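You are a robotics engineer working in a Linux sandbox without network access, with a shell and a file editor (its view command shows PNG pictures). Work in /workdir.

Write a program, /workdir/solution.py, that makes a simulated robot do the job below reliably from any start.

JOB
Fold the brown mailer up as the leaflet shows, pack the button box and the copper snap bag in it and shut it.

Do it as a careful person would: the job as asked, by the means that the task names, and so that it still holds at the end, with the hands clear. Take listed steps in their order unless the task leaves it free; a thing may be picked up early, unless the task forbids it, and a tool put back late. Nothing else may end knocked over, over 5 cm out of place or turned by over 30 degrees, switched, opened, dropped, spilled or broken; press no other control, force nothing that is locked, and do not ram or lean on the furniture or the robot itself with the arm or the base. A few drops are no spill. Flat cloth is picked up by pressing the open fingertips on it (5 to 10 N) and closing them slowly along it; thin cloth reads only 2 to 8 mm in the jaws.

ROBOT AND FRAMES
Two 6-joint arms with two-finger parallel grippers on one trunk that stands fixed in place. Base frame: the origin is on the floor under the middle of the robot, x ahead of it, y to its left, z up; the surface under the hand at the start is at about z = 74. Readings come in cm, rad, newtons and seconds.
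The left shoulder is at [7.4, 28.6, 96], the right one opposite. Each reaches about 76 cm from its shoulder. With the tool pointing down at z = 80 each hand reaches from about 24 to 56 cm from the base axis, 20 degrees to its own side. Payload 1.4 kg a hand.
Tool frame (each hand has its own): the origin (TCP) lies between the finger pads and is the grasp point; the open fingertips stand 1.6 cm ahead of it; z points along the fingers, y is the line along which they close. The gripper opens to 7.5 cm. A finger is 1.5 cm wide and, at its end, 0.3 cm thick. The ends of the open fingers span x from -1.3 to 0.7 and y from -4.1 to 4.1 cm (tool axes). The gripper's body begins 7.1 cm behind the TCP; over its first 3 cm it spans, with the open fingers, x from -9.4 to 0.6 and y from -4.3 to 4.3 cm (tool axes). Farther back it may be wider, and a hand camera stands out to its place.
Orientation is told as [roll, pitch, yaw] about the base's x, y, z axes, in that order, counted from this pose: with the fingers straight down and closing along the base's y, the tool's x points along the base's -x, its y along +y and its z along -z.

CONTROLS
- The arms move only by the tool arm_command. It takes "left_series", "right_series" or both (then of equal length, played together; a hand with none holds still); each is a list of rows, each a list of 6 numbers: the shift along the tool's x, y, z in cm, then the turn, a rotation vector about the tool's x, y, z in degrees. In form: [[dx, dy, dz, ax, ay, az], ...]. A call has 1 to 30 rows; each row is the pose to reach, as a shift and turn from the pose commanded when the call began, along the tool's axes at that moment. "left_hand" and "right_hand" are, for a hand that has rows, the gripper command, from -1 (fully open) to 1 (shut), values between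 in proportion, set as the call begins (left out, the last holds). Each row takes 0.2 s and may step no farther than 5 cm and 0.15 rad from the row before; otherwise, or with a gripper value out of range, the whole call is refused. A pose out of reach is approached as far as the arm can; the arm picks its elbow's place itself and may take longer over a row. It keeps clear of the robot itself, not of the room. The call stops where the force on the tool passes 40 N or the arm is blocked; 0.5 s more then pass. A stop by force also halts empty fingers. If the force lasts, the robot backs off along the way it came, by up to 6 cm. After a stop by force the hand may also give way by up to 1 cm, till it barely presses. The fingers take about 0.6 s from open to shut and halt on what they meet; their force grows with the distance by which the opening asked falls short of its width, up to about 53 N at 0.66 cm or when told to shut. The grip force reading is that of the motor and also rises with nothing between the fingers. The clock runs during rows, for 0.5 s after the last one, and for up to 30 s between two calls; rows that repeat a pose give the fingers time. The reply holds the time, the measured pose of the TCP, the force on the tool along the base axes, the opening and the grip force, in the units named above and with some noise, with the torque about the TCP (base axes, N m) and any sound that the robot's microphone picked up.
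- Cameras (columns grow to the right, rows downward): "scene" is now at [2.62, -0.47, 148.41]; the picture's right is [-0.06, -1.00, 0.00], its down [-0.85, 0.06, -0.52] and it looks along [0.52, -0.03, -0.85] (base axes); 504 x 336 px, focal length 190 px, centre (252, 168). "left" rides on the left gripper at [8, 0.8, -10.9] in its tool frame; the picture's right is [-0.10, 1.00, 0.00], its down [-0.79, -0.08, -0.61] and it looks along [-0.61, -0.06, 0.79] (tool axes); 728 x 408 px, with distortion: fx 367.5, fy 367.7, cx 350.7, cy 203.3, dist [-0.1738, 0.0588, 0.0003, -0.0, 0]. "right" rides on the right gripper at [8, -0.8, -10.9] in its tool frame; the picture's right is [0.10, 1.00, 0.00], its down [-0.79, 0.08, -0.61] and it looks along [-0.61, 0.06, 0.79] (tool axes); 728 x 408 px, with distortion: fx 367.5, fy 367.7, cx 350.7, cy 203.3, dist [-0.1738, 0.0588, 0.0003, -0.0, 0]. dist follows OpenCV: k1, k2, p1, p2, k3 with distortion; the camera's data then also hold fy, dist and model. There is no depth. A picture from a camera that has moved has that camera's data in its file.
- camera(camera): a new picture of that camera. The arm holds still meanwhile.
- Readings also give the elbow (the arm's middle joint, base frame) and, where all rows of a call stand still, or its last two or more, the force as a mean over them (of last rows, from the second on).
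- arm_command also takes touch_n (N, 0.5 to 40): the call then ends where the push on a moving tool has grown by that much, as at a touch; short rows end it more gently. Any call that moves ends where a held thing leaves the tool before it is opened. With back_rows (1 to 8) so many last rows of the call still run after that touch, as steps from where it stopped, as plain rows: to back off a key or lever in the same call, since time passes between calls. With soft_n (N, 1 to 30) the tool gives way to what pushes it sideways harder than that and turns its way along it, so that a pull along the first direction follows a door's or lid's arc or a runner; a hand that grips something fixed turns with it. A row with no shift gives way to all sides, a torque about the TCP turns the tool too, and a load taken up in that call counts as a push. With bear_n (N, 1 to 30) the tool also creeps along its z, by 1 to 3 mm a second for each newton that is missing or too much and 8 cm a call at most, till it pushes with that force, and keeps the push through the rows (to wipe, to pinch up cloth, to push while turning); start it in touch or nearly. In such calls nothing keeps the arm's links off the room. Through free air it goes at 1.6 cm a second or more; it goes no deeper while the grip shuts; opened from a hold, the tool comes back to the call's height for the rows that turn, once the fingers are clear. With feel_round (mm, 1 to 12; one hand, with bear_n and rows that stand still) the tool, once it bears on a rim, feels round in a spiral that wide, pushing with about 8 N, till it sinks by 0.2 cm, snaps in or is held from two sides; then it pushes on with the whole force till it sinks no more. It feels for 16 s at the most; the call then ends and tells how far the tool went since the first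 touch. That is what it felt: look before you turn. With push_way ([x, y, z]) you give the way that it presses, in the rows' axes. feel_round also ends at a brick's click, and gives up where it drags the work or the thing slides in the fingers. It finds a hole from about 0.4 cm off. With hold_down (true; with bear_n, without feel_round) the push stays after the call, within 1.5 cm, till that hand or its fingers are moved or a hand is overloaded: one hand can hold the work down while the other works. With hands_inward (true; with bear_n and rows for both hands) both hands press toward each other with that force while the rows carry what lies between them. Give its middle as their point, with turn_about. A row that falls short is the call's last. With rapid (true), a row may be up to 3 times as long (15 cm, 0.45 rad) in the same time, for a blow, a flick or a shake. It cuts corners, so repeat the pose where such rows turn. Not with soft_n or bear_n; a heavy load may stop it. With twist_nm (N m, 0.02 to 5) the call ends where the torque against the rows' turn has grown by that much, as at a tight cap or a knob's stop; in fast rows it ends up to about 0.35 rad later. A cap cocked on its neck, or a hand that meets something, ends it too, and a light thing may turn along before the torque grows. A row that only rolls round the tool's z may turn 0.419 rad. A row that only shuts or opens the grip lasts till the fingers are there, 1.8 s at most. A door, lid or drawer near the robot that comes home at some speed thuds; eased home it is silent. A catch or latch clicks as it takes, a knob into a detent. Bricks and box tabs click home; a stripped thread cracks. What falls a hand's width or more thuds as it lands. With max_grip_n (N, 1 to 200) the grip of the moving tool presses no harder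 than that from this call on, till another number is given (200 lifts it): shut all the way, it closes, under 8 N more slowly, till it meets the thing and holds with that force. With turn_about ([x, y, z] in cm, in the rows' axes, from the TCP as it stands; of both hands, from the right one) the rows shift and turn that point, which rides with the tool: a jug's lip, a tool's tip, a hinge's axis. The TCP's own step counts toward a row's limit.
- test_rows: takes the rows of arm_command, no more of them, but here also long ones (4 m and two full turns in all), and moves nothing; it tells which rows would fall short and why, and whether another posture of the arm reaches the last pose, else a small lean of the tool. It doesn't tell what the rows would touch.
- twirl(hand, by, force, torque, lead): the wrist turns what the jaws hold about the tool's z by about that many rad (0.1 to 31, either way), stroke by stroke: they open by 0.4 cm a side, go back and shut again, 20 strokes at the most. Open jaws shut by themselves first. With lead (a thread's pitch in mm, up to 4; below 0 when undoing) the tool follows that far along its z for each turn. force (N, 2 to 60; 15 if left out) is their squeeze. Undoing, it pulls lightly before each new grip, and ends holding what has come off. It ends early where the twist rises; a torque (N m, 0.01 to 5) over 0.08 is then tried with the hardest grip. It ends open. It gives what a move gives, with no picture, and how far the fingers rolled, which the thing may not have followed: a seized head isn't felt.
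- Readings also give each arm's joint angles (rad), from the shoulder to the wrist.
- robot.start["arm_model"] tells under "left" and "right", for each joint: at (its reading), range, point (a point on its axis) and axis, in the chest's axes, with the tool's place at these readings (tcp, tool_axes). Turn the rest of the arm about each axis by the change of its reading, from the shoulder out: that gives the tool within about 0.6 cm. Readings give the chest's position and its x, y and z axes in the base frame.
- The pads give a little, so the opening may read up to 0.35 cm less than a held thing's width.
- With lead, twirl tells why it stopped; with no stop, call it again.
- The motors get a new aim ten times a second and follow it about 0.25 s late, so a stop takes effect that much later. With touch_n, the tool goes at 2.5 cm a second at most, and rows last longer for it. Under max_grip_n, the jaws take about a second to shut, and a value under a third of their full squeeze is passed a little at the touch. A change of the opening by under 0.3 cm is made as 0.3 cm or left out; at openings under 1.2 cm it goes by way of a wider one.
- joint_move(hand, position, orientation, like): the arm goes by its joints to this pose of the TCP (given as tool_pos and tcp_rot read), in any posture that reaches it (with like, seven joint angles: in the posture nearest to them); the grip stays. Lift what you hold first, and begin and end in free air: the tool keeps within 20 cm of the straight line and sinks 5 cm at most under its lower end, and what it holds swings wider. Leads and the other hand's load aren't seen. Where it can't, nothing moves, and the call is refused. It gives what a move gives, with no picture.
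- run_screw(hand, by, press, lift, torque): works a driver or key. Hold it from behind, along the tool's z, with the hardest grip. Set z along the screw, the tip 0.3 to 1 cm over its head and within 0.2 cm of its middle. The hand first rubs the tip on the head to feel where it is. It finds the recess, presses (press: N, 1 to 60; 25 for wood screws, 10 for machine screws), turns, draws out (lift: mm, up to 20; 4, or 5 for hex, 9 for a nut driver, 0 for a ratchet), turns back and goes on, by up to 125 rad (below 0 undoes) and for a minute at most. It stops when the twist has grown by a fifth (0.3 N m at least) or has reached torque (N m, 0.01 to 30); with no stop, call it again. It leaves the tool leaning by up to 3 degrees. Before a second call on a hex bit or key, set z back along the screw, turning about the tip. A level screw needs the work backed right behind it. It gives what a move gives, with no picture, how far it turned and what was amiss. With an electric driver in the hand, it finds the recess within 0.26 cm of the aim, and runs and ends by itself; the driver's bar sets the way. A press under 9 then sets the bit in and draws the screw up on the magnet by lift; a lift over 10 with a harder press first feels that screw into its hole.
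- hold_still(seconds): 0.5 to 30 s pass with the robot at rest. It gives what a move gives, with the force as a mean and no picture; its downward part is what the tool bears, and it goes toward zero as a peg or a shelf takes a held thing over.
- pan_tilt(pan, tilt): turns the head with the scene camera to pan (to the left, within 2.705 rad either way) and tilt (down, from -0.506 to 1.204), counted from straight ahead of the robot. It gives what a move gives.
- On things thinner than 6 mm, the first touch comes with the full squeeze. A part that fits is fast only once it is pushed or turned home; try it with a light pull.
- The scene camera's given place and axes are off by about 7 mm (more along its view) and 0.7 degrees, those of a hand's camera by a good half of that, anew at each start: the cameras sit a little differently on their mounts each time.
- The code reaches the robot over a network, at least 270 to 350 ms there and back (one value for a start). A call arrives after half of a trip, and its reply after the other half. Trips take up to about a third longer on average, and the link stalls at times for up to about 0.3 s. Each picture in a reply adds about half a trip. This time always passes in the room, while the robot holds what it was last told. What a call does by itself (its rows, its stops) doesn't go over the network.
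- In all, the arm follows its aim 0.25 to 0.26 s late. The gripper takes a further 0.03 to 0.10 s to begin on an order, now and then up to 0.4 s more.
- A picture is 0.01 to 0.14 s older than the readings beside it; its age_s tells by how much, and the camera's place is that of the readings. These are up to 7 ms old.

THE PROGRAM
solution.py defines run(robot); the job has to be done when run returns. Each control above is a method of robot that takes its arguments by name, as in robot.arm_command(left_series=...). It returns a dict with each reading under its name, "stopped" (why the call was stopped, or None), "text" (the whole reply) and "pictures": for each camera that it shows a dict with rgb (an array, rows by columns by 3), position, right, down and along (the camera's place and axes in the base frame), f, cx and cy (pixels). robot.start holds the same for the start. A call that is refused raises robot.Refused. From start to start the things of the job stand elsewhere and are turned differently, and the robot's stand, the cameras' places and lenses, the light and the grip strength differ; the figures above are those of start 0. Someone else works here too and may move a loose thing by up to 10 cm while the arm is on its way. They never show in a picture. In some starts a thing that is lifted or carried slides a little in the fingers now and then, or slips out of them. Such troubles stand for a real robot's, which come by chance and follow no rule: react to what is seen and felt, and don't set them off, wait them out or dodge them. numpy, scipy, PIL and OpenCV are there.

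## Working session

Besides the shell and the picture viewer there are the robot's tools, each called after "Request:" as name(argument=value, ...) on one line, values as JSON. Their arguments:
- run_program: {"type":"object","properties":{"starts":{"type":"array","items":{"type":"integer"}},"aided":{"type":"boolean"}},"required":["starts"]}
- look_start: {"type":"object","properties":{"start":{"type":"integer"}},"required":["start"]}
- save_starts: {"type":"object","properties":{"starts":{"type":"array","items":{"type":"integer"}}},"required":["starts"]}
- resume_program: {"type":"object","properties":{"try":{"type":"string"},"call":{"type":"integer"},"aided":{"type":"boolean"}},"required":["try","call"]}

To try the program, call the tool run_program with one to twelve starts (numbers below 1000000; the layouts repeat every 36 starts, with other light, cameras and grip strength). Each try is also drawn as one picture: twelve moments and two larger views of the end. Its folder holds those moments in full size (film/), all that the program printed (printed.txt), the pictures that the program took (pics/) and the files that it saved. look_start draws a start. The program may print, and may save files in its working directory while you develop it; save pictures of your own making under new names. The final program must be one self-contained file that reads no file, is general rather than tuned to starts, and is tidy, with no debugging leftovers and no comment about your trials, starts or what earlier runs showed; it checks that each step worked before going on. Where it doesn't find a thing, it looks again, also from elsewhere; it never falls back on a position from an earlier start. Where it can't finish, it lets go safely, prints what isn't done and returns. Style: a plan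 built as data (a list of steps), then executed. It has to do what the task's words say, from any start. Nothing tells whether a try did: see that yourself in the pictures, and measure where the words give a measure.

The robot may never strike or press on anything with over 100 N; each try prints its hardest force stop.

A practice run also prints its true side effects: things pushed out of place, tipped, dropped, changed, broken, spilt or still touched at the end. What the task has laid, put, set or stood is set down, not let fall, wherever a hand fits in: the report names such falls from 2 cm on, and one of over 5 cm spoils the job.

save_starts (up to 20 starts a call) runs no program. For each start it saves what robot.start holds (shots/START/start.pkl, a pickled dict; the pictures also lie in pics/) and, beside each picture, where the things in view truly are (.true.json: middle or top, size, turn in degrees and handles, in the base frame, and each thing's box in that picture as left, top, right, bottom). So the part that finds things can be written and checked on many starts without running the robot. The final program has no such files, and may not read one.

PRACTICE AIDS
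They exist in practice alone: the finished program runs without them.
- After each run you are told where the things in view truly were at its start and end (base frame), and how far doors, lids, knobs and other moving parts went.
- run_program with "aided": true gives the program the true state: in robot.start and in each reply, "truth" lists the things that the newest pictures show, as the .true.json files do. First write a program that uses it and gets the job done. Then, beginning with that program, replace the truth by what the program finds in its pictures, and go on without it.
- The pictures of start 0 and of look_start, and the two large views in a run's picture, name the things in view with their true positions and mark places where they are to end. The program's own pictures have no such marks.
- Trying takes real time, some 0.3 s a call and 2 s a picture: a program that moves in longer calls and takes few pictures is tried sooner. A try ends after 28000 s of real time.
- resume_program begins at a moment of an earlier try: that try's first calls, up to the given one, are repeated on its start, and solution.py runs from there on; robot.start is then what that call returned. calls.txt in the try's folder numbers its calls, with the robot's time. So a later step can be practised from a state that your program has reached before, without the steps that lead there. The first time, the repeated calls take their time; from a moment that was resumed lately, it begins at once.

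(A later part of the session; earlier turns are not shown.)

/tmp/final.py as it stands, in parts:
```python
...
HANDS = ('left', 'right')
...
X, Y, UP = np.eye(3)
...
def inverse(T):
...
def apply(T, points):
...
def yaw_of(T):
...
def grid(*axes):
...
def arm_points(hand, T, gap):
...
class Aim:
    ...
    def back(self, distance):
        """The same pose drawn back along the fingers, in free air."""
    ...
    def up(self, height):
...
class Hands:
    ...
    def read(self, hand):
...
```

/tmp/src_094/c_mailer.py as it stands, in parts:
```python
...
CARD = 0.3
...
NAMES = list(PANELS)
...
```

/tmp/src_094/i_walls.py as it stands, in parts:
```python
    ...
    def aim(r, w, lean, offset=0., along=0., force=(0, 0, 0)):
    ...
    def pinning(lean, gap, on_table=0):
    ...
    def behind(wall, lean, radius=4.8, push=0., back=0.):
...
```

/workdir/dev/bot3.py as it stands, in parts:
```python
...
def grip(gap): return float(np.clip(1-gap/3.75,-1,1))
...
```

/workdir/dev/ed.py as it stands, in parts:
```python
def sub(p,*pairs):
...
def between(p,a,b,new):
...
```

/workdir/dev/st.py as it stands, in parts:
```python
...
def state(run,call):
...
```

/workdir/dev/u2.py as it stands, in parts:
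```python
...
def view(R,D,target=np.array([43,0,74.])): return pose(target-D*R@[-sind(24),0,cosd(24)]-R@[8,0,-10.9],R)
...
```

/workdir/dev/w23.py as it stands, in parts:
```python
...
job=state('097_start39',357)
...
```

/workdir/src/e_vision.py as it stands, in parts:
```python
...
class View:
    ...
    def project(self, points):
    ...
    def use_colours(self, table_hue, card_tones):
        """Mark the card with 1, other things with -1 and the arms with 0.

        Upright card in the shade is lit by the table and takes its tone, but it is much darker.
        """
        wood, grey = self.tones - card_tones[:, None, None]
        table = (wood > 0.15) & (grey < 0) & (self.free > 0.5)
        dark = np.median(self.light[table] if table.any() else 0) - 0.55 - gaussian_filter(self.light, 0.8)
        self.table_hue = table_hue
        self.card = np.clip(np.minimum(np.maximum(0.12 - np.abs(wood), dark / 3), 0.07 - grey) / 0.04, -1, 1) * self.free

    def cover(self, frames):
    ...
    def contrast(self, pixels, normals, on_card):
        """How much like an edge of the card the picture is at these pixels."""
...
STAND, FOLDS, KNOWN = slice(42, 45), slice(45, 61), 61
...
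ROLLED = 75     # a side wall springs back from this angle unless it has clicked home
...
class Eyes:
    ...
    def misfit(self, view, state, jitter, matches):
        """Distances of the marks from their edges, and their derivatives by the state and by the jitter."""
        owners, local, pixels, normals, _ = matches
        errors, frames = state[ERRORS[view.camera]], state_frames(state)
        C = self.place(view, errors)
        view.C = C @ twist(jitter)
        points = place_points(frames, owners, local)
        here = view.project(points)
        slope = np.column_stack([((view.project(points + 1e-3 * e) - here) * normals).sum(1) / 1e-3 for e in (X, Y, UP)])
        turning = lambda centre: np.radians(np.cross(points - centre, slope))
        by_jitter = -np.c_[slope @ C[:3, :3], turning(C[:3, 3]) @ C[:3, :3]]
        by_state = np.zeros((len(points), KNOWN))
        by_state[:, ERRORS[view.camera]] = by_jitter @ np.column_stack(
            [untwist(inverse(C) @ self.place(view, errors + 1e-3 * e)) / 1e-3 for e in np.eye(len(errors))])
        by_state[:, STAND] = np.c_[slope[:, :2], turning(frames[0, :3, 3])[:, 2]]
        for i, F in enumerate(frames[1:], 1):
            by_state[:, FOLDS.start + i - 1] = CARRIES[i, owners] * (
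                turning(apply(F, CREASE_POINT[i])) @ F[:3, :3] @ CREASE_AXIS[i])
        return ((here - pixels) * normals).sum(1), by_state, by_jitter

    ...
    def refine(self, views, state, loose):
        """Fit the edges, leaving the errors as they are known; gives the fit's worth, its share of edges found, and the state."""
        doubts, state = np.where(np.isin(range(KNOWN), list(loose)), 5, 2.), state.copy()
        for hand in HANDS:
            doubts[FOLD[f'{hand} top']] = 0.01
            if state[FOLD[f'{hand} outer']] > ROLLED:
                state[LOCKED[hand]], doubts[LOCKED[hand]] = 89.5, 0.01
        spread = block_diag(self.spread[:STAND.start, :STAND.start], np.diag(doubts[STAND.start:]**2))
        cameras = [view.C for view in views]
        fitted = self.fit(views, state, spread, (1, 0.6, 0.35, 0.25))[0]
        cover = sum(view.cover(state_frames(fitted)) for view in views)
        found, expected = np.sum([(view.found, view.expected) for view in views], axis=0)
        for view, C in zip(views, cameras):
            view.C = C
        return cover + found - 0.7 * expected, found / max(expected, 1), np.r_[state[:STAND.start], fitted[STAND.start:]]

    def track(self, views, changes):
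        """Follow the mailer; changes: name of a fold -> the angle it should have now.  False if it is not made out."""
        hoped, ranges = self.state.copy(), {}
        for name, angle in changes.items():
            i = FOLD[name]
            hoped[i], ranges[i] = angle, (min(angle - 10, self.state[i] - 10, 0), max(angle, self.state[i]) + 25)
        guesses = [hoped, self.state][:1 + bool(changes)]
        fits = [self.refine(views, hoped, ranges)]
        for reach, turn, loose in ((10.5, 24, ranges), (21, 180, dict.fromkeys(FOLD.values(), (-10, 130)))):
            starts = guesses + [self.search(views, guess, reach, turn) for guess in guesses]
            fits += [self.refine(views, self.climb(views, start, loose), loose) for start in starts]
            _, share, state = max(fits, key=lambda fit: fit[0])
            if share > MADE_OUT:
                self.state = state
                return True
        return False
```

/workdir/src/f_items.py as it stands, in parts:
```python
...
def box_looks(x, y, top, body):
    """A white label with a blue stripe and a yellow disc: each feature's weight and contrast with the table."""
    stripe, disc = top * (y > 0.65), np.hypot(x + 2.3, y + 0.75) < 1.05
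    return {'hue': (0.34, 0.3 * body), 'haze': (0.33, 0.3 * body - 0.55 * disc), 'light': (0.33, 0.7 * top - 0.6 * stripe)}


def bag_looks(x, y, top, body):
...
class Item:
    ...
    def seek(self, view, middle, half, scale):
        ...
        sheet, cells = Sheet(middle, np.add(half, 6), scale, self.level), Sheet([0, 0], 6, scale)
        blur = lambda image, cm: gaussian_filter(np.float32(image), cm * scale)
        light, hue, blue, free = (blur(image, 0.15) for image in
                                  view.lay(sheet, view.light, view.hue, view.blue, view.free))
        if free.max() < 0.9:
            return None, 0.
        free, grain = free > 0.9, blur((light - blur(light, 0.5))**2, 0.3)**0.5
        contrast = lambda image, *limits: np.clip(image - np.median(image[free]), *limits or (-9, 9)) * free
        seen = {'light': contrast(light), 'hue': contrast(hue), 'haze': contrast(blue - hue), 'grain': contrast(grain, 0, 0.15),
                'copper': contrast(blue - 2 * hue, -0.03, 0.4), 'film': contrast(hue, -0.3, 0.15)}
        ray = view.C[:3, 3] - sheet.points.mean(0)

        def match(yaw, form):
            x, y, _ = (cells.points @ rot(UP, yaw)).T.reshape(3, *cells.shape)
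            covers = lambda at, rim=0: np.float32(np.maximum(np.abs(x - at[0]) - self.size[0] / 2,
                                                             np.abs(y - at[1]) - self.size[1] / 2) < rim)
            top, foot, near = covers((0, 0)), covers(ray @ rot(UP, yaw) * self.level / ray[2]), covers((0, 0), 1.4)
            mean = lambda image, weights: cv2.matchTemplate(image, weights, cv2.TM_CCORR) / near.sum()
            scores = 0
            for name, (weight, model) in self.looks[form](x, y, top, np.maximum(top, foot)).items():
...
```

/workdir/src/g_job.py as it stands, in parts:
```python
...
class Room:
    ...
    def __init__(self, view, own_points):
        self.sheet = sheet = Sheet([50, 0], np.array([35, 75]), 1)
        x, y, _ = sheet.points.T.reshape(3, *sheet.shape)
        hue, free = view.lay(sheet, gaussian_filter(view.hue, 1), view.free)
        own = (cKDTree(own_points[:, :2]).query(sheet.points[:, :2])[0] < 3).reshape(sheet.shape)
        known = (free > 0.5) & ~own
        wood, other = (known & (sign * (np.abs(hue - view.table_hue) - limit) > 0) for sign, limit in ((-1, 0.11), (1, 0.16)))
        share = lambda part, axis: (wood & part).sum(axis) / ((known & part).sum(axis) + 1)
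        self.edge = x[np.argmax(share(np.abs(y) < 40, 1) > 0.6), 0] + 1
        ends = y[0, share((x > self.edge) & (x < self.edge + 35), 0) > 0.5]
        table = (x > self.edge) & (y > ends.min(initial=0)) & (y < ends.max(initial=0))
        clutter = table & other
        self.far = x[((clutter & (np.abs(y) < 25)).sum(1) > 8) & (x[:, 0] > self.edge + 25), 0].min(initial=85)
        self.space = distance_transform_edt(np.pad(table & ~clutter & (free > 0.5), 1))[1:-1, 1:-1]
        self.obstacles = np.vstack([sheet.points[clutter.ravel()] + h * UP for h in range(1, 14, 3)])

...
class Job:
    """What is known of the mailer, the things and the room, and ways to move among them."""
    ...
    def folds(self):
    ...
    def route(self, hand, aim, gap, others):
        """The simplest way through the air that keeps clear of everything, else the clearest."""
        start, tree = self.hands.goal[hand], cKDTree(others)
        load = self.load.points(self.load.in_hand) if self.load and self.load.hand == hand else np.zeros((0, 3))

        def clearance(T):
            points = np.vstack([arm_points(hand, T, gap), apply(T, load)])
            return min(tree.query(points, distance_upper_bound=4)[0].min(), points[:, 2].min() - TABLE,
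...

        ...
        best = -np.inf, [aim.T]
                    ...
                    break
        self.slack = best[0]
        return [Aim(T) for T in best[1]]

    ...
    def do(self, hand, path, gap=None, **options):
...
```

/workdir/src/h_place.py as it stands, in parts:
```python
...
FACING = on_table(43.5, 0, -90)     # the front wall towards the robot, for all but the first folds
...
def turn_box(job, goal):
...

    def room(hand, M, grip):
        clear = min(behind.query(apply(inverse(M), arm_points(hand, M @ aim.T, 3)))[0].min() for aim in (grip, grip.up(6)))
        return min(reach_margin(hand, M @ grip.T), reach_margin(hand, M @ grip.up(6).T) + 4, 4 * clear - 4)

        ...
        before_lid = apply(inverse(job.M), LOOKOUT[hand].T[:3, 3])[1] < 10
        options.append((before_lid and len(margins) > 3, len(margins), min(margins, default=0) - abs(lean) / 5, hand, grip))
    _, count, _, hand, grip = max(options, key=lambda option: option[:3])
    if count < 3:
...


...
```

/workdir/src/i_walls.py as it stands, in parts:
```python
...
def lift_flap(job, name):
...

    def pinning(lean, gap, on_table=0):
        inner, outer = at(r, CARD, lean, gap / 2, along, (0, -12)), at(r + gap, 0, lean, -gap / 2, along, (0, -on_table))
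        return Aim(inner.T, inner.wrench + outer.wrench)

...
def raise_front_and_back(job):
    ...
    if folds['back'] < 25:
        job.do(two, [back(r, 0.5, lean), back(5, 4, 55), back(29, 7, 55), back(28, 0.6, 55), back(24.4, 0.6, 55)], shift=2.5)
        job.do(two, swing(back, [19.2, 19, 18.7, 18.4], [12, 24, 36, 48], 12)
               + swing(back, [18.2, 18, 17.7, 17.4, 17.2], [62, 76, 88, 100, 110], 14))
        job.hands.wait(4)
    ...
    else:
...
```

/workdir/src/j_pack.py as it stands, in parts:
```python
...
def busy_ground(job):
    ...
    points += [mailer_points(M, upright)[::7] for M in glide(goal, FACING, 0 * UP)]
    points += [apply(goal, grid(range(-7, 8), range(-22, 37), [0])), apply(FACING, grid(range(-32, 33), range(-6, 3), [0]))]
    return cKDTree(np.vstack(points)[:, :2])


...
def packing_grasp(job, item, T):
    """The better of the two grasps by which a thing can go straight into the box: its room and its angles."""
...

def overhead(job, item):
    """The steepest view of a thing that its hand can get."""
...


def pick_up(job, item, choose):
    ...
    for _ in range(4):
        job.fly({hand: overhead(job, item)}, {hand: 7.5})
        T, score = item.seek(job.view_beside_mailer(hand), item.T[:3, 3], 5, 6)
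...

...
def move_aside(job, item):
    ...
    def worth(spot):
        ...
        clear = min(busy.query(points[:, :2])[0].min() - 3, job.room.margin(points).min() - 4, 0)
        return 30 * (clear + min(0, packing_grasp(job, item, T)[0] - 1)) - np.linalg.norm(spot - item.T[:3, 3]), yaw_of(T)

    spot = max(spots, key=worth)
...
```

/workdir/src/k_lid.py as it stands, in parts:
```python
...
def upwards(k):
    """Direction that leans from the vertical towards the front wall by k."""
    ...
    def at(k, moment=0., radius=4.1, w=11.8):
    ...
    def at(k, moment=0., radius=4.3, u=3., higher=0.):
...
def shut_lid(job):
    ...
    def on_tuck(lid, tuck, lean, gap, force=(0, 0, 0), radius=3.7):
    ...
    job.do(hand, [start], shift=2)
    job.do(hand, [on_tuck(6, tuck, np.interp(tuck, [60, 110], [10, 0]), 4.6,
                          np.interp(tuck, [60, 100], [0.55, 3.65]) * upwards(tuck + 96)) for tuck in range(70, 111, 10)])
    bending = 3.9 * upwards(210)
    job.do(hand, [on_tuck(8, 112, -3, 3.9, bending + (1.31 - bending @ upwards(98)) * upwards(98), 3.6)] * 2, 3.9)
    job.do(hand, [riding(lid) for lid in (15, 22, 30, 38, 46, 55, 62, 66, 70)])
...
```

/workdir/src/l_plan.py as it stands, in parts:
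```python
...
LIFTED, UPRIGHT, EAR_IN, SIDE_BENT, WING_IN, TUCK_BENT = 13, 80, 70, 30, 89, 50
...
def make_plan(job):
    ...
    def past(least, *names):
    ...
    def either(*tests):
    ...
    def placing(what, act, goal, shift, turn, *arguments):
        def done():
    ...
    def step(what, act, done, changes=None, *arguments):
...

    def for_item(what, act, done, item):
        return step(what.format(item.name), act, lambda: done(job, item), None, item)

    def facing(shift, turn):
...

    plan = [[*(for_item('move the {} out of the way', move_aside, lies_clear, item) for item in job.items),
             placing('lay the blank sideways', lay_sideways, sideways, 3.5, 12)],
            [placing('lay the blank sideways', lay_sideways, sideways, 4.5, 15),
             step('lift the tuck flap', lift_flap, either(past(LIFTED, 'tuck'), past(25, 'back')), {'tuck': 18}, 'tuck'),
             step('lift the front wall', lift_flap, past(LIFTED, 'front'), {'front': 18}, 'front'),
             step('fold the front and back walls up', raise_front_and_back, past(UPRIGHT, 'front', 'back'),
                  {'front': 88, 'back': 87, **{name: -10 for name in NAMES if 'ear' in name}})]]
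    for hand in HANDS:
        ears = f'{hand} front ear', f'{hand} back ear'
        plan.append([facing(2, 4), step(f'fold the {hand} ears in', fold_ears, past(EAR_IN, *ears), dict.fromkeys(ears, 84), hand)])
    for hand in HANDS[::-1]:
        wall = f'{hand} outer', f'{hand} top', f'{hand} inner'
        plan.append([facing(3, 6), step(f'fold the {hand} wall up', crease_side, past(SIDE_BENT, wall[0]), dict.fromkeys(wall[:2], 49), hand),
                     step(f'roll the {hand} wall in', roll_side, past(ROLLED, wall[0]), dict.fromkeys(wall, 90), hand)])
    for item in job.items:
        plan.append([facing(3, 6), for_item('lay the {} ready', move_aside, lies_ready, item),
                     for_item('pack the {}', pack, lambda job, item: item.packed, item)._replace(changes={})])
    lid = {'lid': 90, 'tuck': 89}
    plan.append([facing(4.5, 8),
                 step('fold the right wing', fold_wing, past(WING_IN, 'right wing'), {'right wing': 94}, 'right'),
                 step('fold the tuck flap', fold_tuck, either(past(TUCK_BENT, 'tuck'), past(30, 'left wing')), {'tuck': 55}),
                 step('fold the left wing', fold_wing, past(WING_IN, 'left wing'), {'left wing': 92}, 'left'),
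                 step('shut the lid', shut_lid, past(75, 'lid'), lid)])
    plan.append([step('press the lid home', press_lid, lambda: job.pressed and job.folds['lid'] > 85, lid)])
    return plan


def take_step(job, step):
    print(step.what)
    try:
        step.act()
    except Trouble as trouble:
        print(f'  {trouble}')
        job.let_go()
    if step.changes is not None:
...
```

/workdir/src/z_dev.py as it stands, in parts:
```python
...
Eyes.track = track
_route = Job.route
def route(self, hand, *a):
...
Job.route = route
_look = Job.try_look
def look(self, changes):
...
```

```bash
cd /workdir; cp -r src /tmp/src_099; python3 - <<'E'
exec(open('dev/ed.py').read())
sub('e_vision.py',
"""        self.card = np.clip(np.minimum(np.maximum(0.12 - np.abs(wood), dark / 3), 0.07 - grey) / 0.04, -1, 1) * self.free
""","""        likeness = np.minimum(np.maximum(0.12 - np.abs(wood), dark / 3), 0.07 - grey)
        self.card = np.clip(likeness / 0.04, -1, 1) * self.free
""",
"""        slope = np.column_stack([((view.project(points + 1e-3 * e) - here) * normals).sum(1) / 1e-3 for e in (X, Y, UP)])
""","""        slope = np.column_stack([((view.project(points + 1e-3 * e) - here) * normals).sum(1) / 1e-3
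                                 for e in (X, Y, UP)])
""",
'''        """Fit the edges, leaving the errors as they are known; gives the fit's worth, its share of edges found, and the state."""
''','''        """Fit pose and folds to the edges; gives the fit's worth, its share of edges found, and the state."""
''',
"""        return cover + found - 0.7 * expected, found / max(expected, 1), np.r_[state[:STAND.start], fitted[STAND.start:]]
""","""        state[STAND.start:] = fitted[STAND.start:]
        return cover + found - 0.7 * expected, found / max(expected, 1), state
""",
'''"""Follow the mailer; changes: name of a fold -> the angle it should have now.  False if it is not made out."""''',
'''"""Follow the mailer, given the angles that some folds should have now; False if it is not made out."""''')
sub('f_items.py',
"""    return {'hue': (0.34, 0.3 * body), 'haze': (0.33, 0.3 * body - 0.55 * disc), 'light': (0.33, 0.7 * top - 0.6 * stripe)}
""","""    return {'hue': (0.34, 0.3 * body), 'haze': (0.33, 0.3 * body - 0.55 * disc),
            'light': (0.33, 0.7 * top - 0.6 * stripe)}
""",
"""        seen = {'light': contrast(light), 'hue': contrast(hue), 'haze': contrast(blue - hue), 'grain': contrast(grain, 0, 0.15),
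                'copper': contrast(blue - 2 * hue, -0.03, 0.4), 'film': contrast(hue, -0.3, 0.15)}
""","""        seen = {'light': contrast(light), 'hue': contrast(hue), 'haze': contrast(blue - hue),
                'grain': contrast(grain, 0, 0.15), 'copper': contrast(blue - 2 * hue, -0.03, 0.4),
                'film': contrast(hue, -0.3, 0.15)}
""")
sub('g_job.py',
"""        wood, other = (known & (sign * (np.abs(hue - view.table_hue) - limit) > 0) for sign, limit in ((-1, 0.11), (1, 0.16)))
""","""        unlike = np.abs(hue - view.table_hue)
        wood, other = known & (unlike < 0.11), known & (unlike > 0.16)
""",
"        self.slack = best[0]\n","")
sub('h_place.py',
"""        clear = min(behind.query(apply(inverse(M), arm_points(hand, M @ aim.T, 3)))[0].min() for aim in (grip, grip.up(6)))
""","""        arm = np.vstack([arm_points(hand, M @ aim.T, 3) for aim in (grip, grip.up(6))])
        clear = behind.query(apply(inverse(M), arm))[0].min()
""",
"""        options.append((before_lid and len(margins) > 3, len(margins), min(margins, default=0) - abs(lean) / 5, hand, grip))
""","""        ease = min(margins, default=0) - abs(lean) / 5
        options.append((before_lid and len(margins) > 3, len(margins), ease, hand, grip))
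""")
sub('i_walls.py',
"""        inner, outer = at(r, CARD, lean, gap / 2, along, (0, -12)), at(r + gap, 0, lean, -gap / 2, along, (0, -on_table))
""","""        inner = at(r, CARD, lean, gap / 2, along, (0, -12))
        outer = at(r + gap, 0, lean, -gap / 2, along, (0, -outer_push))
""","def pinning(lean, gap, on_table=0):","def pinning(lean, gap, outer_push=0):",
"""        job.do(two, [back(r, 0.5, lean), back(5, 4, 55), back(29, 7, 55), back(28, 0.6, 55), back(24.4, 0.6, 55)], shift=2.5)
""","""        job.do(two, [back(r, 0.5, lean), back(5, 4, 55), back(29, 7, 55), back(28, 0.6, 55), back(24.4, 0.6, 55)],
               shift=2.5)
""")
sub('j_pack.py',
"""    points += [apply(goal, grid(range(-7, 8), range(-22, 37), [0])), apply(FACING, grid(range(-32, 33), range(-6, 3), [0]))]
""","""    points += [apply(goal, grid(range(-7, 8), range(-22, 37), [0])),
               apply(FACING, grid(range(-32, 33), range(-6, 3), [0]))]
""",
"""        return 30 * (clear + min(0, packing_grasp(job, item, T)[0] - 1)) - np.linalg.norm(spot - item.T[:3, 3]), yaw_of(T)
""","""        handy = min(0, packing_grasp(job, item, T)[0] - 1)
        return 30 * (clear + handy) - np.linalg.norm(spot - item.T[:3, 3]), yaw_of(T)
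""","def overhead(job, item):","def overhead(item):","overhead(job, item)}","overhead(item)}")
sub('k_lid.py',
"""    job.do(hand, [on_tuck(6, tuck, np.interp(tuck, [60, 110], [10, 0]), 4.6,
                          np.interp(tuck, [60, 100], [0.55, 3.65]) * upwards(tuck + 96)) for tuck in range(70, 111, 10)])
""","""    job.do(hand, [on_tuck(6, tuck, np.interp(tuck, [60, 110], [10, 0]), 4.6,
                          np.interp(tuck, [60, 100], [0.55, 3.65]) * upwards(tuck + 96))
                  for tuck in range(70, 111, 10)])
""")
between('l_plan.py',"    plan = [[*(for_item","def take_step","""    plan = [[*(for_item('move the {} out of the way', move_aside, lies_clear, item) for item in job.items),
             placing('lay the blank sideways', lay_sideways, sideways, 3.5, 12)],
            [placing('lay the blank sideways', lay_sideways, sideways, 4.5, 15),
             step('lift the tuck flap', lift_flap, either(past(LIFTED, 'tuck'), past(25, 'back')),
                  {'tuck': 18}, 'tuck'),
             step('lift the front wall', lift_flap, past(LIFTED, 'front'), {'front': 18}, 'front'),
             step('fold the front and back walls up', raise_front_and_back, past(UPRIGHT, 'front', 'back'),
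                  {'front': 88, 'back': 87, **{name: -10 for name in NAMES if 'ear' in name}})]]
    for hand in HANDS:
        ears = f'{hand} front ear', f'{hand} back ear'
        plan.append([facing(2, 4),
                     step(f'fold the {hand} ears in', fold_ears, past(EAR_IN, *ears), dict.fromkeys(ears, 84), hand)])
    for hand in HANDS[::-1]:
        outer, top, inner = f'{hand} outer', f'{hand} top', f'{hand} inner'
        plan.append([facing(3, 6),
                     step(f'fold the {hand} wall up', crease_side, past(SIDE_BENT, outer), {outer: 49, top: 49}, hand),
                     step(f'roll the {hand} wall in', roll_side, past(ROLLED, outer),
                          {outer: 90, top: 90, inner: 90}, hand)])
    for item in job.items:
        plan.append([facing(3, 6),
                     for_item('lay the {} ready', move_aside, lies_ready, item),
                     for_item('pack the {}', pack, lambda job, item: item.packed, item, changes={})])
    shut = {'lid': 90, 'tuck': 89}
    plan.append([facing(4.5, 8),
                 step('fold the right wing', fold_wing, past(WING_IN, 'right wing'), {'right wing': 94}, 'right'),
                 step('fold the tuck flap', fold_tuck, either(past(TUCK_BENT, 'tuck'), past(30, 'left wing')),
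                      {'tuck': 55}),
                 step('fold the left wing', fold_wing, past(WING_IN, 'left wing'), {'left wing': 92}, 'left'),
                 step('shut the lid', shut_lid, past(75, 'lid'), shut)])
    plan.append([step('press the lid home', press_lid, lambda: job.pressed and job.folds['lid'] > 85, shut)])
    return plan


""")
sub('l_plan.py',"""    def for_item(what, act, done, item):
        return step(what.format(item.name), act, lambda: done(job, item), None, item)
""","""    def for_item(what, act, done, item, changes=None):
        return step(what.format(item.name), act, lambda: done(job, item), changes, item)
""")
s=open('src/c_mailer.py').read().rstrip('\n')+'\n'; open('src/c_mailer.py','w').write(s)
between('z_dev.py',"_route = Job.route","_look = Job.try_look","")
E
awk 'length>120{print FILENAME":"FNR": "length}' src/[a-y]_*.py; tail -c 200 src/c_mailer.py; ./mk.sh "USE_TRUTH = 'x'"
```

```text
MES)), [len(k) for k in found]), points[np.concatenate(found)]


SKIN_OWNER, SKIN = make_skin()


def mailer_points(M, folds):
    return apply(M, place_points(panel_frames(folds), SKIN_OWNER, SKIN))
```

Request:
run_program(starts=[78,79,80,81,82,83,85,86,96,97,106,107], aided=true)

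```text
start 78: the program ran to its end; ended at 931 s after 407 calls; force stops 2, the hardest at 40 N; side effects: none; picture: runs/100_start78/film.png
truly, at the start (base frame, cm): brown mailer middle [43.7, -6.8, 74.1], turned 68.0 degrees; button box middle [52.0, -38.4, 74.9], turned 90.0 degrees; brown mailer inside top [43.3, -6.7, 74.3], turned 68.0 degrees; copper snap bag middle [46.3, 32.4, 74.9], turned 136.0 degrees; brown mailer right lid wing middle [32.2, 8.4, 74.1], turned to 0.0 degrees (shut 90.0, open 0.0); knurled mast rod middle [31.5, -56.0, 81.0], turned -90.0 degrees; brown mailer right back ear middle [40.2, 6.2, 74.1], turned to 0.0 degrees (shut 90.0, open 0.0); brown mailer lid middle [28.6, -0.8, 74.1], turned to -0.0 degrees (shut 90.0, open 0.0); plain mast rod middle [31.5, -61.5, 81.0], turned -90.0 degrees; brown mailer tuck flap middle [21.5, 2.0, 74.1], turned to -0.0 degrees (shut 90.0, open 0.0); brown mailer back wall middle [36.0, -3.8, 74.1], turned to -0.0 degrees (shut 90.0, open 0.0); teal thread cone middle [41.5, -54.2, 79.6], turned 120.0 degrees; brown mailer right outer wall middle [48.1, 4.3, 74.1], turned to -0.0 degrees (shut 90.0, open 0.0); brown mailer right wall top middle [49.3, 7.4, 74.1], turned to -0.0 degrees (shut 90.0, open 0.0); brown mailer right inner wall middle [50.5, 10.5, 74.1], turned to -0.0 degrees (shut 90.0, open 0.0); peg block middle [31.5, -61.0, 75.2], turned -90.0 degrees
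truly, at the end (base frame, cm): brown mailer middle [44.2, -0.6, 74.1], turned -89.0 degrees; brown mailer right wall top middle [44.3, -9.2, 80.3], turned to 83.4 degrees (shut 90.0, open 0.0); brown mailer right front ear middle [41.4, -9.2, 77.1], turned to 89.4 degrees (shut 90.0, open 0.0); brown mailer left wall top middle [44.0, 7.9, 80.3], turned to 87.0 degrees (shut 90.0, open 0.0); brown mailer left front ear middle [41.1, 7.8, 77.1], turned to 89.4 degrees (shut 90.0, open 0.0); brown mailer right outer wall middle [44.3, -9.5, 77.2], turned to 89.6 degrees (shut 90.0, open 0.0); brown mailer right lid wing middle [44.4, -8.4, 77.9], turned to 89.5 degrees (shut 90.0, open 0.0); brown mailer left outer wall middle [44.0, 8.2, 77.2], turned to 89.5 degrees (shut 90.0, open 0.0); brown mailer right inner wall middle [44.3, -8.8, 77.4], turned to 95.9 degrees (shut 90.0, open 0.0); brown mailer left inner wall middle [44.0, 7.5, 77.3], turned to 92.4 degrees (shut 90.0, open 0.0); brown mailer left lid wing middle [44.1, 6.8, 77.9], turned to 95.8 degrees (shut 90.0, open 0.0); brown mailer tuck flap middle [39.3, -0.7, 77.3], turned to 89.3 degrees (shut 90.0, open 0.0); brown mailer front wall middle [39.0, -0.7, 77.2], turned to 89.3 degrees (shut 90.0, open 0.0); brown mailer lid middle [44.2, -0.6, 80.1], turned to 90.3 degrees (shut 90.0, open 0.0); brown mailer back wall middle [49.3, -0.6, 77.2], turned to 90.9 degrees (shut 90.0, open 0.0); knurled mast rod middle [31.5, -56.0, 81.0], turned -90.0 degrees
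truly, parts that move: brown mailer right lid wing turns from 90 (shut) to 0 (open) degrees: 0 at the start, 0 to 153.5 on the way, 89.5 at the end; brown mailer right back ear turns from 90 (shut) to 0 (open) degrees: 0 at the start, -23.9 to 137 on the way, 89.4 at the end; brown mailer lid turns from 90 (shut) to 0 (open) degrees: -0 at the start, -10.5 to 91.1 on the way, 90.3 at the end; brown mailer tuck flap turns from 90 (shut) to 0 (open) degrees: -0 at the start, -0 to 115.3 on the way, 89.3 at the end; brown mailer back wall turns from 90 (shut) to 0 (open) degrees: -0 at the start, -0 to 146.4 on the way, 90.9 at the end; brown mailer right outer wall turns from 90 (shut) to 0 (open) degrees: -0 at the start, -0 to 90.5 on the way, 89.6 at the end; brown mailer right wall top turns from 90 (shut) to 0 (open) degrees: -0 at the start, -0 to 99.1 on the way, 83.4 at the end; brown mailer right inner wall turns from 90 (shut) to 0 (open) degrees: -0 at the start, -0 to 119.4 on the way, 95.9 at the end
[25] edge 25 far 68 M 43.8,-6.9,68.6 G 0.1,-0.1,0.6
The mailer is folded, packed and shut.
last: [407] press lid home: 90 89 off -0.0,0.1,0.1 {'tu': -13, 'Rto': 6, 'Rin': -6}  t=931

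start 79: the program ran to its end; ended at 917 s after 384 calls; force stops 1, the hardest at 40 N; side effects: none; picture: runs/100_start79/film.png
truly, at the start (base frame, cm): brown mailer middle [39.3, 2.5, 74.1], turned -97.0 degrees; button box middle [40.6, -31.0, 74.9], turned -57.0 degrees; brown mailer inside top [39.7, 2.4, 74.3], turned -97.0 degrees; copper snap bag middle [45.5, 36.6, 74.9], turned 73.0 degrees; brown mailer left wall top middle [41.3, 17.7, 74.1], turned to -0.0 degrees (shut 90.0, open 0.0); brown mailer left inner wall middle [41.7, 20.9, 74.1], turned to -0.0 degrees (shut 90.0, open 0.0); brown mailer left outer wall middle [40.8, 14.3, 74.1], turned to -0.0 degrees (shut 90.0, open 0.0); brown mailer left front ear middle [32.7, 14.2, 74.1], turned to -0.0 degrees (shut 90.0, open 0.0); brown mailer left back ear middle [48.7, 12.1, 74.1], turned to 0.0 degrees (shut 90.0, open 0.0); brown mailer front wall middle [31.2, 3.5, 74.1], turned to 0.0 degrees (shut 90.0, open 0.0); brown mailer right front ear middle [30.0, -7.2, 74.1], turned to -0.0 degrees (shut 90.0, open 0.0); brown mailer back wall middle [47.5, 1.5, 74.1], turned to -0.0 degrees (shut 90.0, open 0.0); brown mailer right wall top middle [37.4, -12.7, 74.1], turned to -0.0 degrees (shut 90.0, open 0.0); brown mailer right outer wall middle [37.9, -9.3, 74.1], turned to -0.0 degrees (shut 90.0, open 0.0); brown mailer left lid wing middle [56.7, 10.3, 74.1], turned to 0.0 degrees (shut 90.0, open 0.0); brown mailer right inner wall middle [37.0, -16.0, 74.1], turned to -0.0 degrees (shut 90.0, open 0.0)
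truly, at the end (base frame, cm): brown mailer middle [40.8, 0.6, 74.1], turned -91.0 degrees; brown mailer left wall top middle [40.9, 9.1, 80.3], turned to 89.8 degrees (shut 90.0, open 0.0); brown mailer left front ear middle [38.0, 9.1, 77.1], turned to 89.4 degrees (shut 90.0, open 0.0); brown mailer right wall top middle [40.6, -7.9, 80.3], turned to 87.7 degrees (shut 90.0, open 0.0); brown mailer right front ear middle [37.7, -7.9, 77.1], turned to 89.4 degrees (shut 90.0, open 0.0); brown mailer left outer wall middle [40.9, 9.4, 77.2], turned to 89.5 degrees (shut 90.0, open 0.0); brown mailer left inner wall middle [40.9, 8.7, 77.3], turned to 89.6 degrees (shut 90.0, open 0.0); brown mailer left lid wing middle [41.0, 8.3, 77.8], turned to 90.7 degrees (shut 90.0, open 0.0); brown mailer right outer wall middle [40.6, -8.3, 77.2], turned to 89.5 degrees (shut 90.0, open 0.0); brown mailer right inner wall middle [40.6, -7.5, 77.3], turned to 91.6 degrees (shut 90.0, open 0.0); brown mailer right lid wing middle [40.8, -6.8, 77.8], turned to 99.2 degrees (shut 90.0, open 0.0); brown mailer front wall middle [35.6, 0.7, 77.2], turned to 89.2 degrees (shut 90.0, open 0.0); brown mailer tuck flap middle [35.9, 0.7, 77.1], turned to 88.1 degrees (shut 90.0, open 0.0); brown mailer lid middle [40.8, 0.6, 80.0], turned to 91.5 degrees (shut 90.0, open 0.0); brown mailer back wall middle [45.8, 0.5, 77.2], turned to 91.2 degrees (shut 90.0, open 0.0); knurled mast rod middle [31.5, -56.0, 81.0], turned -90.0 degrees
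truly, parts that move: brown mailer left wall top turns from 90 (shut) to 0 (open) degrees: -0 at the start, -0 to 99.7 on the way, 89.8 at the end; brown mailer left inner wall turns from 90 (shut) to 0 (open) degrees: -0 at the start, -0 to 119.3 on the way, 89.6 at the end; brown mailer left outer wall turns from 90 (shut) to 0 (open) degrees: -0 at the start, -0 to 90.4 on the way, 89.5 at the end; brown mailer left front ear turns from 90 (shut) to 0 (open) degrees: -0 at the start, -24.3 to 145 on the way, 89.4 at the end; brown mailer left back ear turns from 90 (shut) to 0 (open) degrees: 0 at the start, -22 to 135.9 on the way, 89.4 at the end; brown mailer front wall turns from 90 (shut) to 0 (open) degrees: 0 at the start, 0 to 147 on the way, 89.2 at the end; brown mailer right front ear turns from 90 (shut) to 0 (open) degrees: -0 at the start, -24.3 to 145.3 on the way, 89.4 at the end; brown mailer back wall turns from 90 (shut) to 0 (open) degrees: -0 at the start, -0 to 145.7 on the way, 91.2 at the end
[25] edge 24 far 67 M 39.9,2.8,-96.8 G 0.6,0.3,0.2
The mailer is folded, packed and shut.
last: [384] press lid home: 92 88 off 0.0,-0.1,0.5 {'tu': -9}  t=917

start 80: the program ran to its end; ended at 951 s after 405 calls; force stops 1, the hardest at 40 N; side effects: none; picture: runs/100_start80/film.png
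truly, at the start (base frame, cm): brown mailer middle [46.7, 6.2, 74.1], turned 44.0 degrees; button box middle [44.5, -30.8, 74.9], turned 141.0 degrees; brown mailer inside top [46.5, 6.5, 74.3], turned 44.0 degrees; copper snap bag middle [50.5, 33.3, 74.9], turned -143.0 degrees; knurled mast rod middle [41.5, -56.0, 81.0], turned -90.0 degrees; plain mast rod middle [41.5, -61.5, 81.0], turned -90.0 degrees; peg block middle [41.5, -61.0, 75.2], turned -90.0 degrees; teal thread cone middle [51.5, -54.2, 79.6], turned 120.0 degrees; black thumb nut middle [41.5, -66.5, 76.1], turned -90.0 degrees; brown mailer tuck flap middle [30.2, 23.5, 74.1], turned to -0.0 degrees (shut 90.0, open 0.0); orange thread cone middle [51.5, -63.5, 79.6], turned -20.0 degrees; brown mailer right lid wing middle [42.7, 24.8, 74.1], turned to 0.0 degrees (shut 90.0, open 0.0); purple thread cone middle [61.0, -54.2, 79.6], turned 50.0 degrees; brown mailer lid middle [35.5, 18.0, 74.1], turned to -0.0 degrees (shut 90.0, open 0.0); yellow thread cone middle [61.0, -63.5, 79.6], turned -90.0 degrees; brown mailer left lid wing middle [28.3, 11.1, 74.1], turned to -0.0 degrees (shut 90.0, open 0.0)
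truly, at the end (base frame, cm): brown mailer middle [43.5, -0.8, 74.1], turned -94.0 degrees; brown mailer right wall top middle [42.9, -9.3, 80.3], turned to 88.7 degrees (shut 90.0, open 0.0); brown mailer right front ear middle [40.0, -9.1, 77.1], turned to 89.4 degrees (shut 90.0, open 0.0); brown mailer left front ear middle [41.2, 7.9, 77.1], turned to 89.4 degrees (shut 90.0, open 0.0); brown mailer left wall top middle [44.1, 7.7, 80.2], turned to 91.9 degrees (shut 90.0, open 0.0); brown mailer right outer wall middle [42.9, -9.6, 77.2], turned to 89.5 degrees (shut 90.0, open 0.0); brown mailer right inner wall middle [42.9, -8.9, 77.3], turned to 90.6 degrees (shut 90.0, open 0.0); brown mailer right lid wing middle [43.1, -8.2, 77.8], turned to 95.7 degrees (shut 90.0, open 0.0); brown mailer left outer wall middle [44.1, 8.1, 77.2], turned to 89.6 degrees (shut 90.0, open 0.0); brown mailer left inner wall middle [44.1, 7.3, 77.3], turned to 87.4 degrees (shut 90.0, open 0.0); brown mailer left lid wing middle [44.2, 6.6, 77.8], turned to 98.9 degrees (shut 90.0, open 0.0); brown mailer front wall middle [38.3, -0.4, 77.2], turned to 89.2 degrees (shut 90.0, open 0.0); brown mailer tuck flap middle [38.6, -0.4, 77.1], turned to 88.1 degrees (shut 90.0, open 0.0); brown mailer lid middle [43.5, -0.8, 80.0], turned to 91.5 degrees (shut 90.0, open 0.0); brown mailer back wall middle [48.6, -1.1, 77.2], turned to 91.2 degrees (shut 90.0, open 0.0); teal thread cone middle [51.5, -54.2, 79.6], turned 120.0 degrees
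truly, parts that move: brown mailer tuck flap turns from 90 (shut) to 0 (open) degrees: -0 at the start, -0 to 115.8 on the way, 88.1 at the end; brown mailer right lid wing turns from 90 (shut) to 0 (open) degrees: 0 at the start, -0.1 to 164 on the way, 95.7 at the end; brown mailer lid turns from 90 (shut) to 0 (open) degrees: -0 at the start, -8.1 to 91.5 on the way, 91.5 at the end; brown mailer left lid wing turns from 90 (shut) to 0 (open) degrees: -0 at the start, -1.2 to 168.8 on the way, 98.9 at the end; brown mailer right back ear turns from 90 (shut) to 0 (open) degrees: 0 at the start, -23.8 to 139.9 on the way, 89.4 at the end; brown mailer back wall turns from 90 (shut) to 0 (open) degrees: -0 at the start, -0 to 146.4 on the way, 91.2 at the end; brown mailer left inner wall turns from 90 (shut) to 0 (open) degrees: -0 at the start, -0 to 119.1 on the way, 87.4 at the end; brown mailer left wall top turns from 90 (shut) to 0 (open) degrees: -0 at the start, -0 to 99.7 on the way, 91.9 at the end
[25] edge 33 far 76 M 46.8,6.6,43.9 G 0.1,0.4,-0.1
The mailer is folded, packed and shut.
last: [405] press lid home: 92 88 off -0.0,-0.1,0.7 {'tu': -14}  t=951

start 81: the program ran to its end; ended at 976 s after 405 calls; force stops 0; side effects: none; picture: runs/100_start81/film.png
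truly, at the start (base frame, cm): brown mailer middle [39.7, -0.1, 74.1], turned -117.0 degrees; button box middle [52.3, -25.9, 74.9], turned 83.0 degrees; brown mailer inside top [40.1, -0.3, 74.3], turned -117.0 degrees; copper snap bag middle [37.3, 23.6, 74.9], turned 139.0 degrees; brown mailer left front ear middle [37.3, 13.1, 74.1], turned to -0.0 degrees (shut 90.0, open 0.0); brown mailer front wall middle [32.4, 3.5, 74.1], turned to 0.0 degrees (shut 90.0, open 0.0); knurled mast rod middle [31.5, -56.0, 81.0], turned -90.0 degrees; brown mailer left outer wall middle [45.0, 10.5, 74.1], turned to -0.0 degrees (shut 90.0, open 0.0); plain mast rod middle [31.5, -61.5, 81.0], turned -90.0 degrees; brown mailer left wall top middle [46.5, 13.5, 74.1], turned to -0.0 degrees (shut 90.0, open 0.0); teal thread cone middle [41.5, -54.2, 79.6], turned 120.0 degrees; brown mailer left inner wall middle [48.0, 16.5, 74.1], turned to -0.0 degrees (shut 90.0, open 0.0); brown mailer right front ear middle [27.7, -6.1, 74.1], turned to -0.0 degrees (shut 90.0, open 0.0); peg block middle [31.5, -61.0, 75.2], turned -90.0 degrees; brown mailer left back ear middle [51.7, 5.9, 74.1], turned to 0.0 degrees (shut 90.0, open 0.0); brown mailer back wall middle [47.1, -3.8, 74.1], turned to -0.0 degrees (shut 90.0, open 0.0)
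truly, at the end (base frame, cm): brown mailer middle [44.5, -0.1, 74.1], turned -91.0 degrees; brown mailer right wall top middle [44.4, -8.7, 80.3], turned to 89.2 degrees (shut 90.0, open 0.0); brown mailer right front ear middle [41.4, -8.6, 77.1], turned to 89.4 degrees (shut 90.0, open 0.0); brown mailer left wall top middle [44.6, 8.4, 80.3], turned to 86.3 degrees (shut 90.0, open 0.0); brown mailer left front ear middle [41.7, 8.4, 77.1], turned to 89.4 degrees (shut 90.0, open 0.0); brown mailer right outer wall middle [44.4, -9.0, 77.2], turned to 89.5 degrees (shut 90.0, open 0.0); brown mailer right inner wall middle [44.4, -8.3, 77.3], turned to 90.1 degrees (shut 90.0, open 0.0); brown mailer right lid wing middle [44.5, -7.5, 77.8], turned to 98.4 degrees (shut 90.0, open 0.0); brown mailer left outer wall middle [44.6, 8.7, 77.2], turned to 89.6 degrees (shut 90.0, open 0.0); brown mailer left inner wall middle [44.6, 8.0, 77.3], turned to 93.0 degrees (shut 90.0, open 0.0); brown mailer left lid wing middle [44.8, 7.4, 77.8], turned to 93.5 degrees (shut 90.0, open 0.0); brown mailer front wall middle [39.3, -0.1, 77.2], turned to 89.2 degrees (shut 90.0, open 0.0); brown mailer tuck flap middle [39.6, -0.1, 77.1], turned to 88.1 degrees (shut 90.0, open 0.0); brown mailer lid middle [44.5, -0.1, 80.0], turned to 91.5 degrees (shut 90.0, open 0.0); brown mailer back wall middle [49.6, -0.2, 77.2], turned to 91.2 degrees (shut 90.0, open 0.0); teal thread cone middle [41.5, -54.2, 79.6], turned 120.0 degrees
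truly, parts that move: brown mailer left front ear turns from 90 (shut) to 0 (open) degrees: -0 at the start, -27.8 to 145.4 on the way, 89.4 at the end; brown mailer front wall turns from 90 (shut) to 0 (open) degrees: 0 at the start, 0 to 148.5 on the way, 89.2 at the end; brown mailer left outer wall turns from 90 (shut) to 0 (open) degrees: -0 at the start, -0 to 90.4 on the way, 89.6 at the end; brown mailer left wall top turns from 90 (shut) to 0 (open) degrees: -0 at the start, -0 to 99.7 on the way, 86.3 at the end; brown mailer left inner wall turns from 90 (shut) to 0 (open) degrees: -0 at the start, -0 to 119.4 on the way, 93 at the end; brown mailer right front ear turns from 90 (shut) to 0 (open) degrees: -0 at the start, -27.8 to 145.1 on the way, 89.4 at the end; brown mailer left back ear turns from 90 (shut) to 0 (open) degrees: 0 at the start, -23.9 to 135.8 on the way, 89.4 at the end; brown mailer back wall turns from 90 (shut) to 0 (open) degrees: -0 at the start, -0 to 146.4 on the way, 91.2 at the end
[29] edge 23 far 66 M 38.7,-0.5,-116.5 G -1.0,-0.4,0.5
The mailer is folded, packed and shut.
last: [405] press lid home: 92 88 off 0.0,0.1,-0.2 {'tu': -12}  t=975

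start 82: the program ran to its end; ended at 885 s after 383 calls; force stops 1, the hardest at 40 N; side effects: none; picture: runs/100_start82/film.png
truly, at the start (base frame, cm): brown mailer middle [42.9, -7.3, 74.1], turned -62.0 degrees; button box middle [48.2, -36.0, 74.9], turned 29.0 degrees; brown mailer inside top [43.3, -7.1, 74.3], turned -62.0 degrees; copper snap bag middle [39.8, 25.1, 74.9], turned 80.0 degrees; brown mailer left front ear middle [30.7, -1.6, 74.1], turned to -0.0 degrees (shut 90.0, open 0.0); brown mailer left inner wall middle [34.1, 9.1, 74.1], turned to -0.0 degrees (shut 90.0, open 0.0); brown mailer left wall top middle [35.7, 6.2, 74.1], turned to -0.0 degrees (shut 90.0, open 0.0); brown mailer left outer wall middle [37.3, 3.2, 74.1], turned to -0.0 degrees (shut 90.0, open 0.0); brown mailer right front ear middle [40.9, -20.6, 74.1], turned to -0.0 degrees (shut 90.0, open 0.0); brown mailer front wall middle [35.7, -11.2, 74.1], turned to 0.0 degrees (shut 90.0, open 0.0); brown mailer left back ear middle [44.9, 6.0, 74.1], turned to 0.0 degrees (shut 90.0, open 0.0); brown mailer right outer wall middle [48.6, -17.8, 74.1], turned to -0.0 degrees (shut 90.0, open 0.0); brown mailer right wall top middle [50.2, -20.7, 74.1], turned to -0.0 degrees (shut 90.0, open 0.0); brown mailer right inner wall middle [51.8, -23.6, 74.1], turned to -0.0 degrees (shut 90.0, open 0.0); brown mailer back wall middle [50.2, -3.4, 74.1], turned to -0.0 degrees (shut 90.0, open 0.0); brown mailer left lid wing middle [52.5, 9.2, 74.1], turned to 0.0 degrees (shut 90.0, open 0.0)
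truly, at the end (base frame, cm): brown mailer middle [41.4, -1.3, 74.1], turned -93.0 degrees; brown mailer right wall top middle [41.0, -9.8, 80.3], turned to 88.6 degrees (shut 90.0, open 0.0); brown mailer right front ear middle [38.0, -9.6, 77.1], turned to 89.4 degrees (shut 90.0, open 0.0); brown mailer right outer wall middle [40.9, -10.1, 77.2], turned to 89.5 degrees (shut 90.0, open 0.0); brown mailer left wall top middle [41.8, 7.2, 80.3], turned to 90.1 degrees (shut 90.0, open 0.0); brown mailer right inner wall middle [41.0, -9.4, 77.3], turned to 90.7 degrees (shut 90.0, open 0.0); brown mailer right lid wing middle [41.1, -8.9, 77.8], turned to 92.4 degrees (shut 90.0, open 0.0); brown mailer left front ear middle [38.9, 7.4, 77.1], turned to 89.4 degrees (shut 90.0, open 0.0); brown mailer left outer wall middle [41.8, 7.5, 77.2], turned to 89.5 degrees (shut 90.0, open 0.0); brown mailer left inner wall middle [41.8, 6.8, 77.3], turned to 89.3 degrees (shut 90.0, open 0.0); brown mailer left lid wing middle [41.9, 6.2, 77.8], turned to 95.7 degrees (shut 90.0, open 0.0); brown mailer front wall middle [36.2, -1.0, 77.2], turned to 89.2 degrees (shut 90.0, open 0.0); brown mailer tuck flap middle [36.5, -1.0, 77.1], turned to 88.1 degrees (shut 90.0, open 0.0); brown mailer lid middle [41.4, -1.3, 80.0], turned to 91.5 degrees (shut 90.0, open 0.0); brown mailer back wall middle [46.5, -1.6, 77.2], turned to 91.2 degrees (shut 90.0, open 0.0)
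truly, parts that move: brown mailer left front ear turns from 90 (shut) to 0 (open) degrees: -0 at the start, -29.5 to 145.2 on the way, 89.4 at the end; brown mailer left inner wall turns from 90 (shut) to 0 (open) degrees: -0 at the start, -0 to 119.7 on the way, 89.3 at the end; brown mailer left wall top turns from 90 (shut) to 0 (open) degrees: -0 at the start, -0.1 to 99.7 on the way, 90.1 at the end; brown mailer left outer wall turns from 90 (shut) to 0 (open) degrees: -0 at the start, -0.1 to 90.4 on the way, 89.5 at the end; brown mailer right front ear turns from 90 (shut) to 0 (open) degrees: -0 at the start, -29.5 to 144.6 on the way, 89.4 at the end; brown mailer front wall turns from 90 (shut) to 0 (open) degrees: 0 at the start, 0 to 149 on the way, 89.2 at the end; brown mailer left back ear turns from 90 (shut) to 0 (open) degrees: 0 at the start, -23.9 to 138.8 on the way, 89.4 at the end; brown mailer right outer wall turns from 90 (shut) to 0 (open) degrees: -0 at the start, -0 to 90.4 on the way, 89.5 at the end
[25] edge 28 far 72 M 43.3,-7.2,-61.9 G 0.4,0.1,0.1
The mailer is folded, packed and shut.
last: [383] press lid home: 92 88 off 0.1,0.1,0.1 {'tu': -14}  t=885

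start 83: the program ran to its end; ended at 896 s after 393 calls; force stops 0; side effects: none; picture: runs/100_start83/film.png
truly, at the start (base frame, cm): brown mailer middle [40.2, 5.0, 74.1], turned 47.0 degrees; button box middle [48.9, -28.8, 74.9], turned 173.0 degrees; brown mailer inside top [39.9, 5.3, 74.3], turned 47.0 degrees; copper snap bag middle [31.7, 34.3, 74.9], turned 115.0 degrees; knurled mast rod middle [31.5, -46.0, 81.0], turned -90.0 degrees; plain mast rod middle [31.5, -51.5, 81.0], turned -90.0 degrees; teal thread cone middle [41.5, -44.2, 79.6], turned 120.0 degrees; peg block middle [31.5, -51.0, 75.2], turned -90.0 degrees; orange thread cone middle [41.5, -53.5, 79.6], turned -20.0 degrees; black thumb nut middle [31.5, -56.5, 76.1], turned -90.0 degrees; brown mailer lid middle [28.2, 16.0, 74.1], turned to -0.0 degrees (shut 90.0, open 0.0); brown mailer back wall middle [34.1, 10.6, 74.1], turned to -0.0 degrees (shut 90.0, open 0.0); brown mailer right lid wing middle [35.0, 23.3, 74.1], turned to 0.0 degrees (shut 90.0, open 0.0); brown mailer left lid wing middle [21.5, 8.7, 74.1], turned to 0.0 degrees (shut 90.0, open 0.0); brown mailer tuck flap middle [22.6, 21.2, 74.1], turned to -0.0 degrees (shut 90.0, open 0.0); brown mailer right back ear middle [41.5, 18.4, 74.1], turned to 0.0 degrees (shut 90.0, open 0.0)
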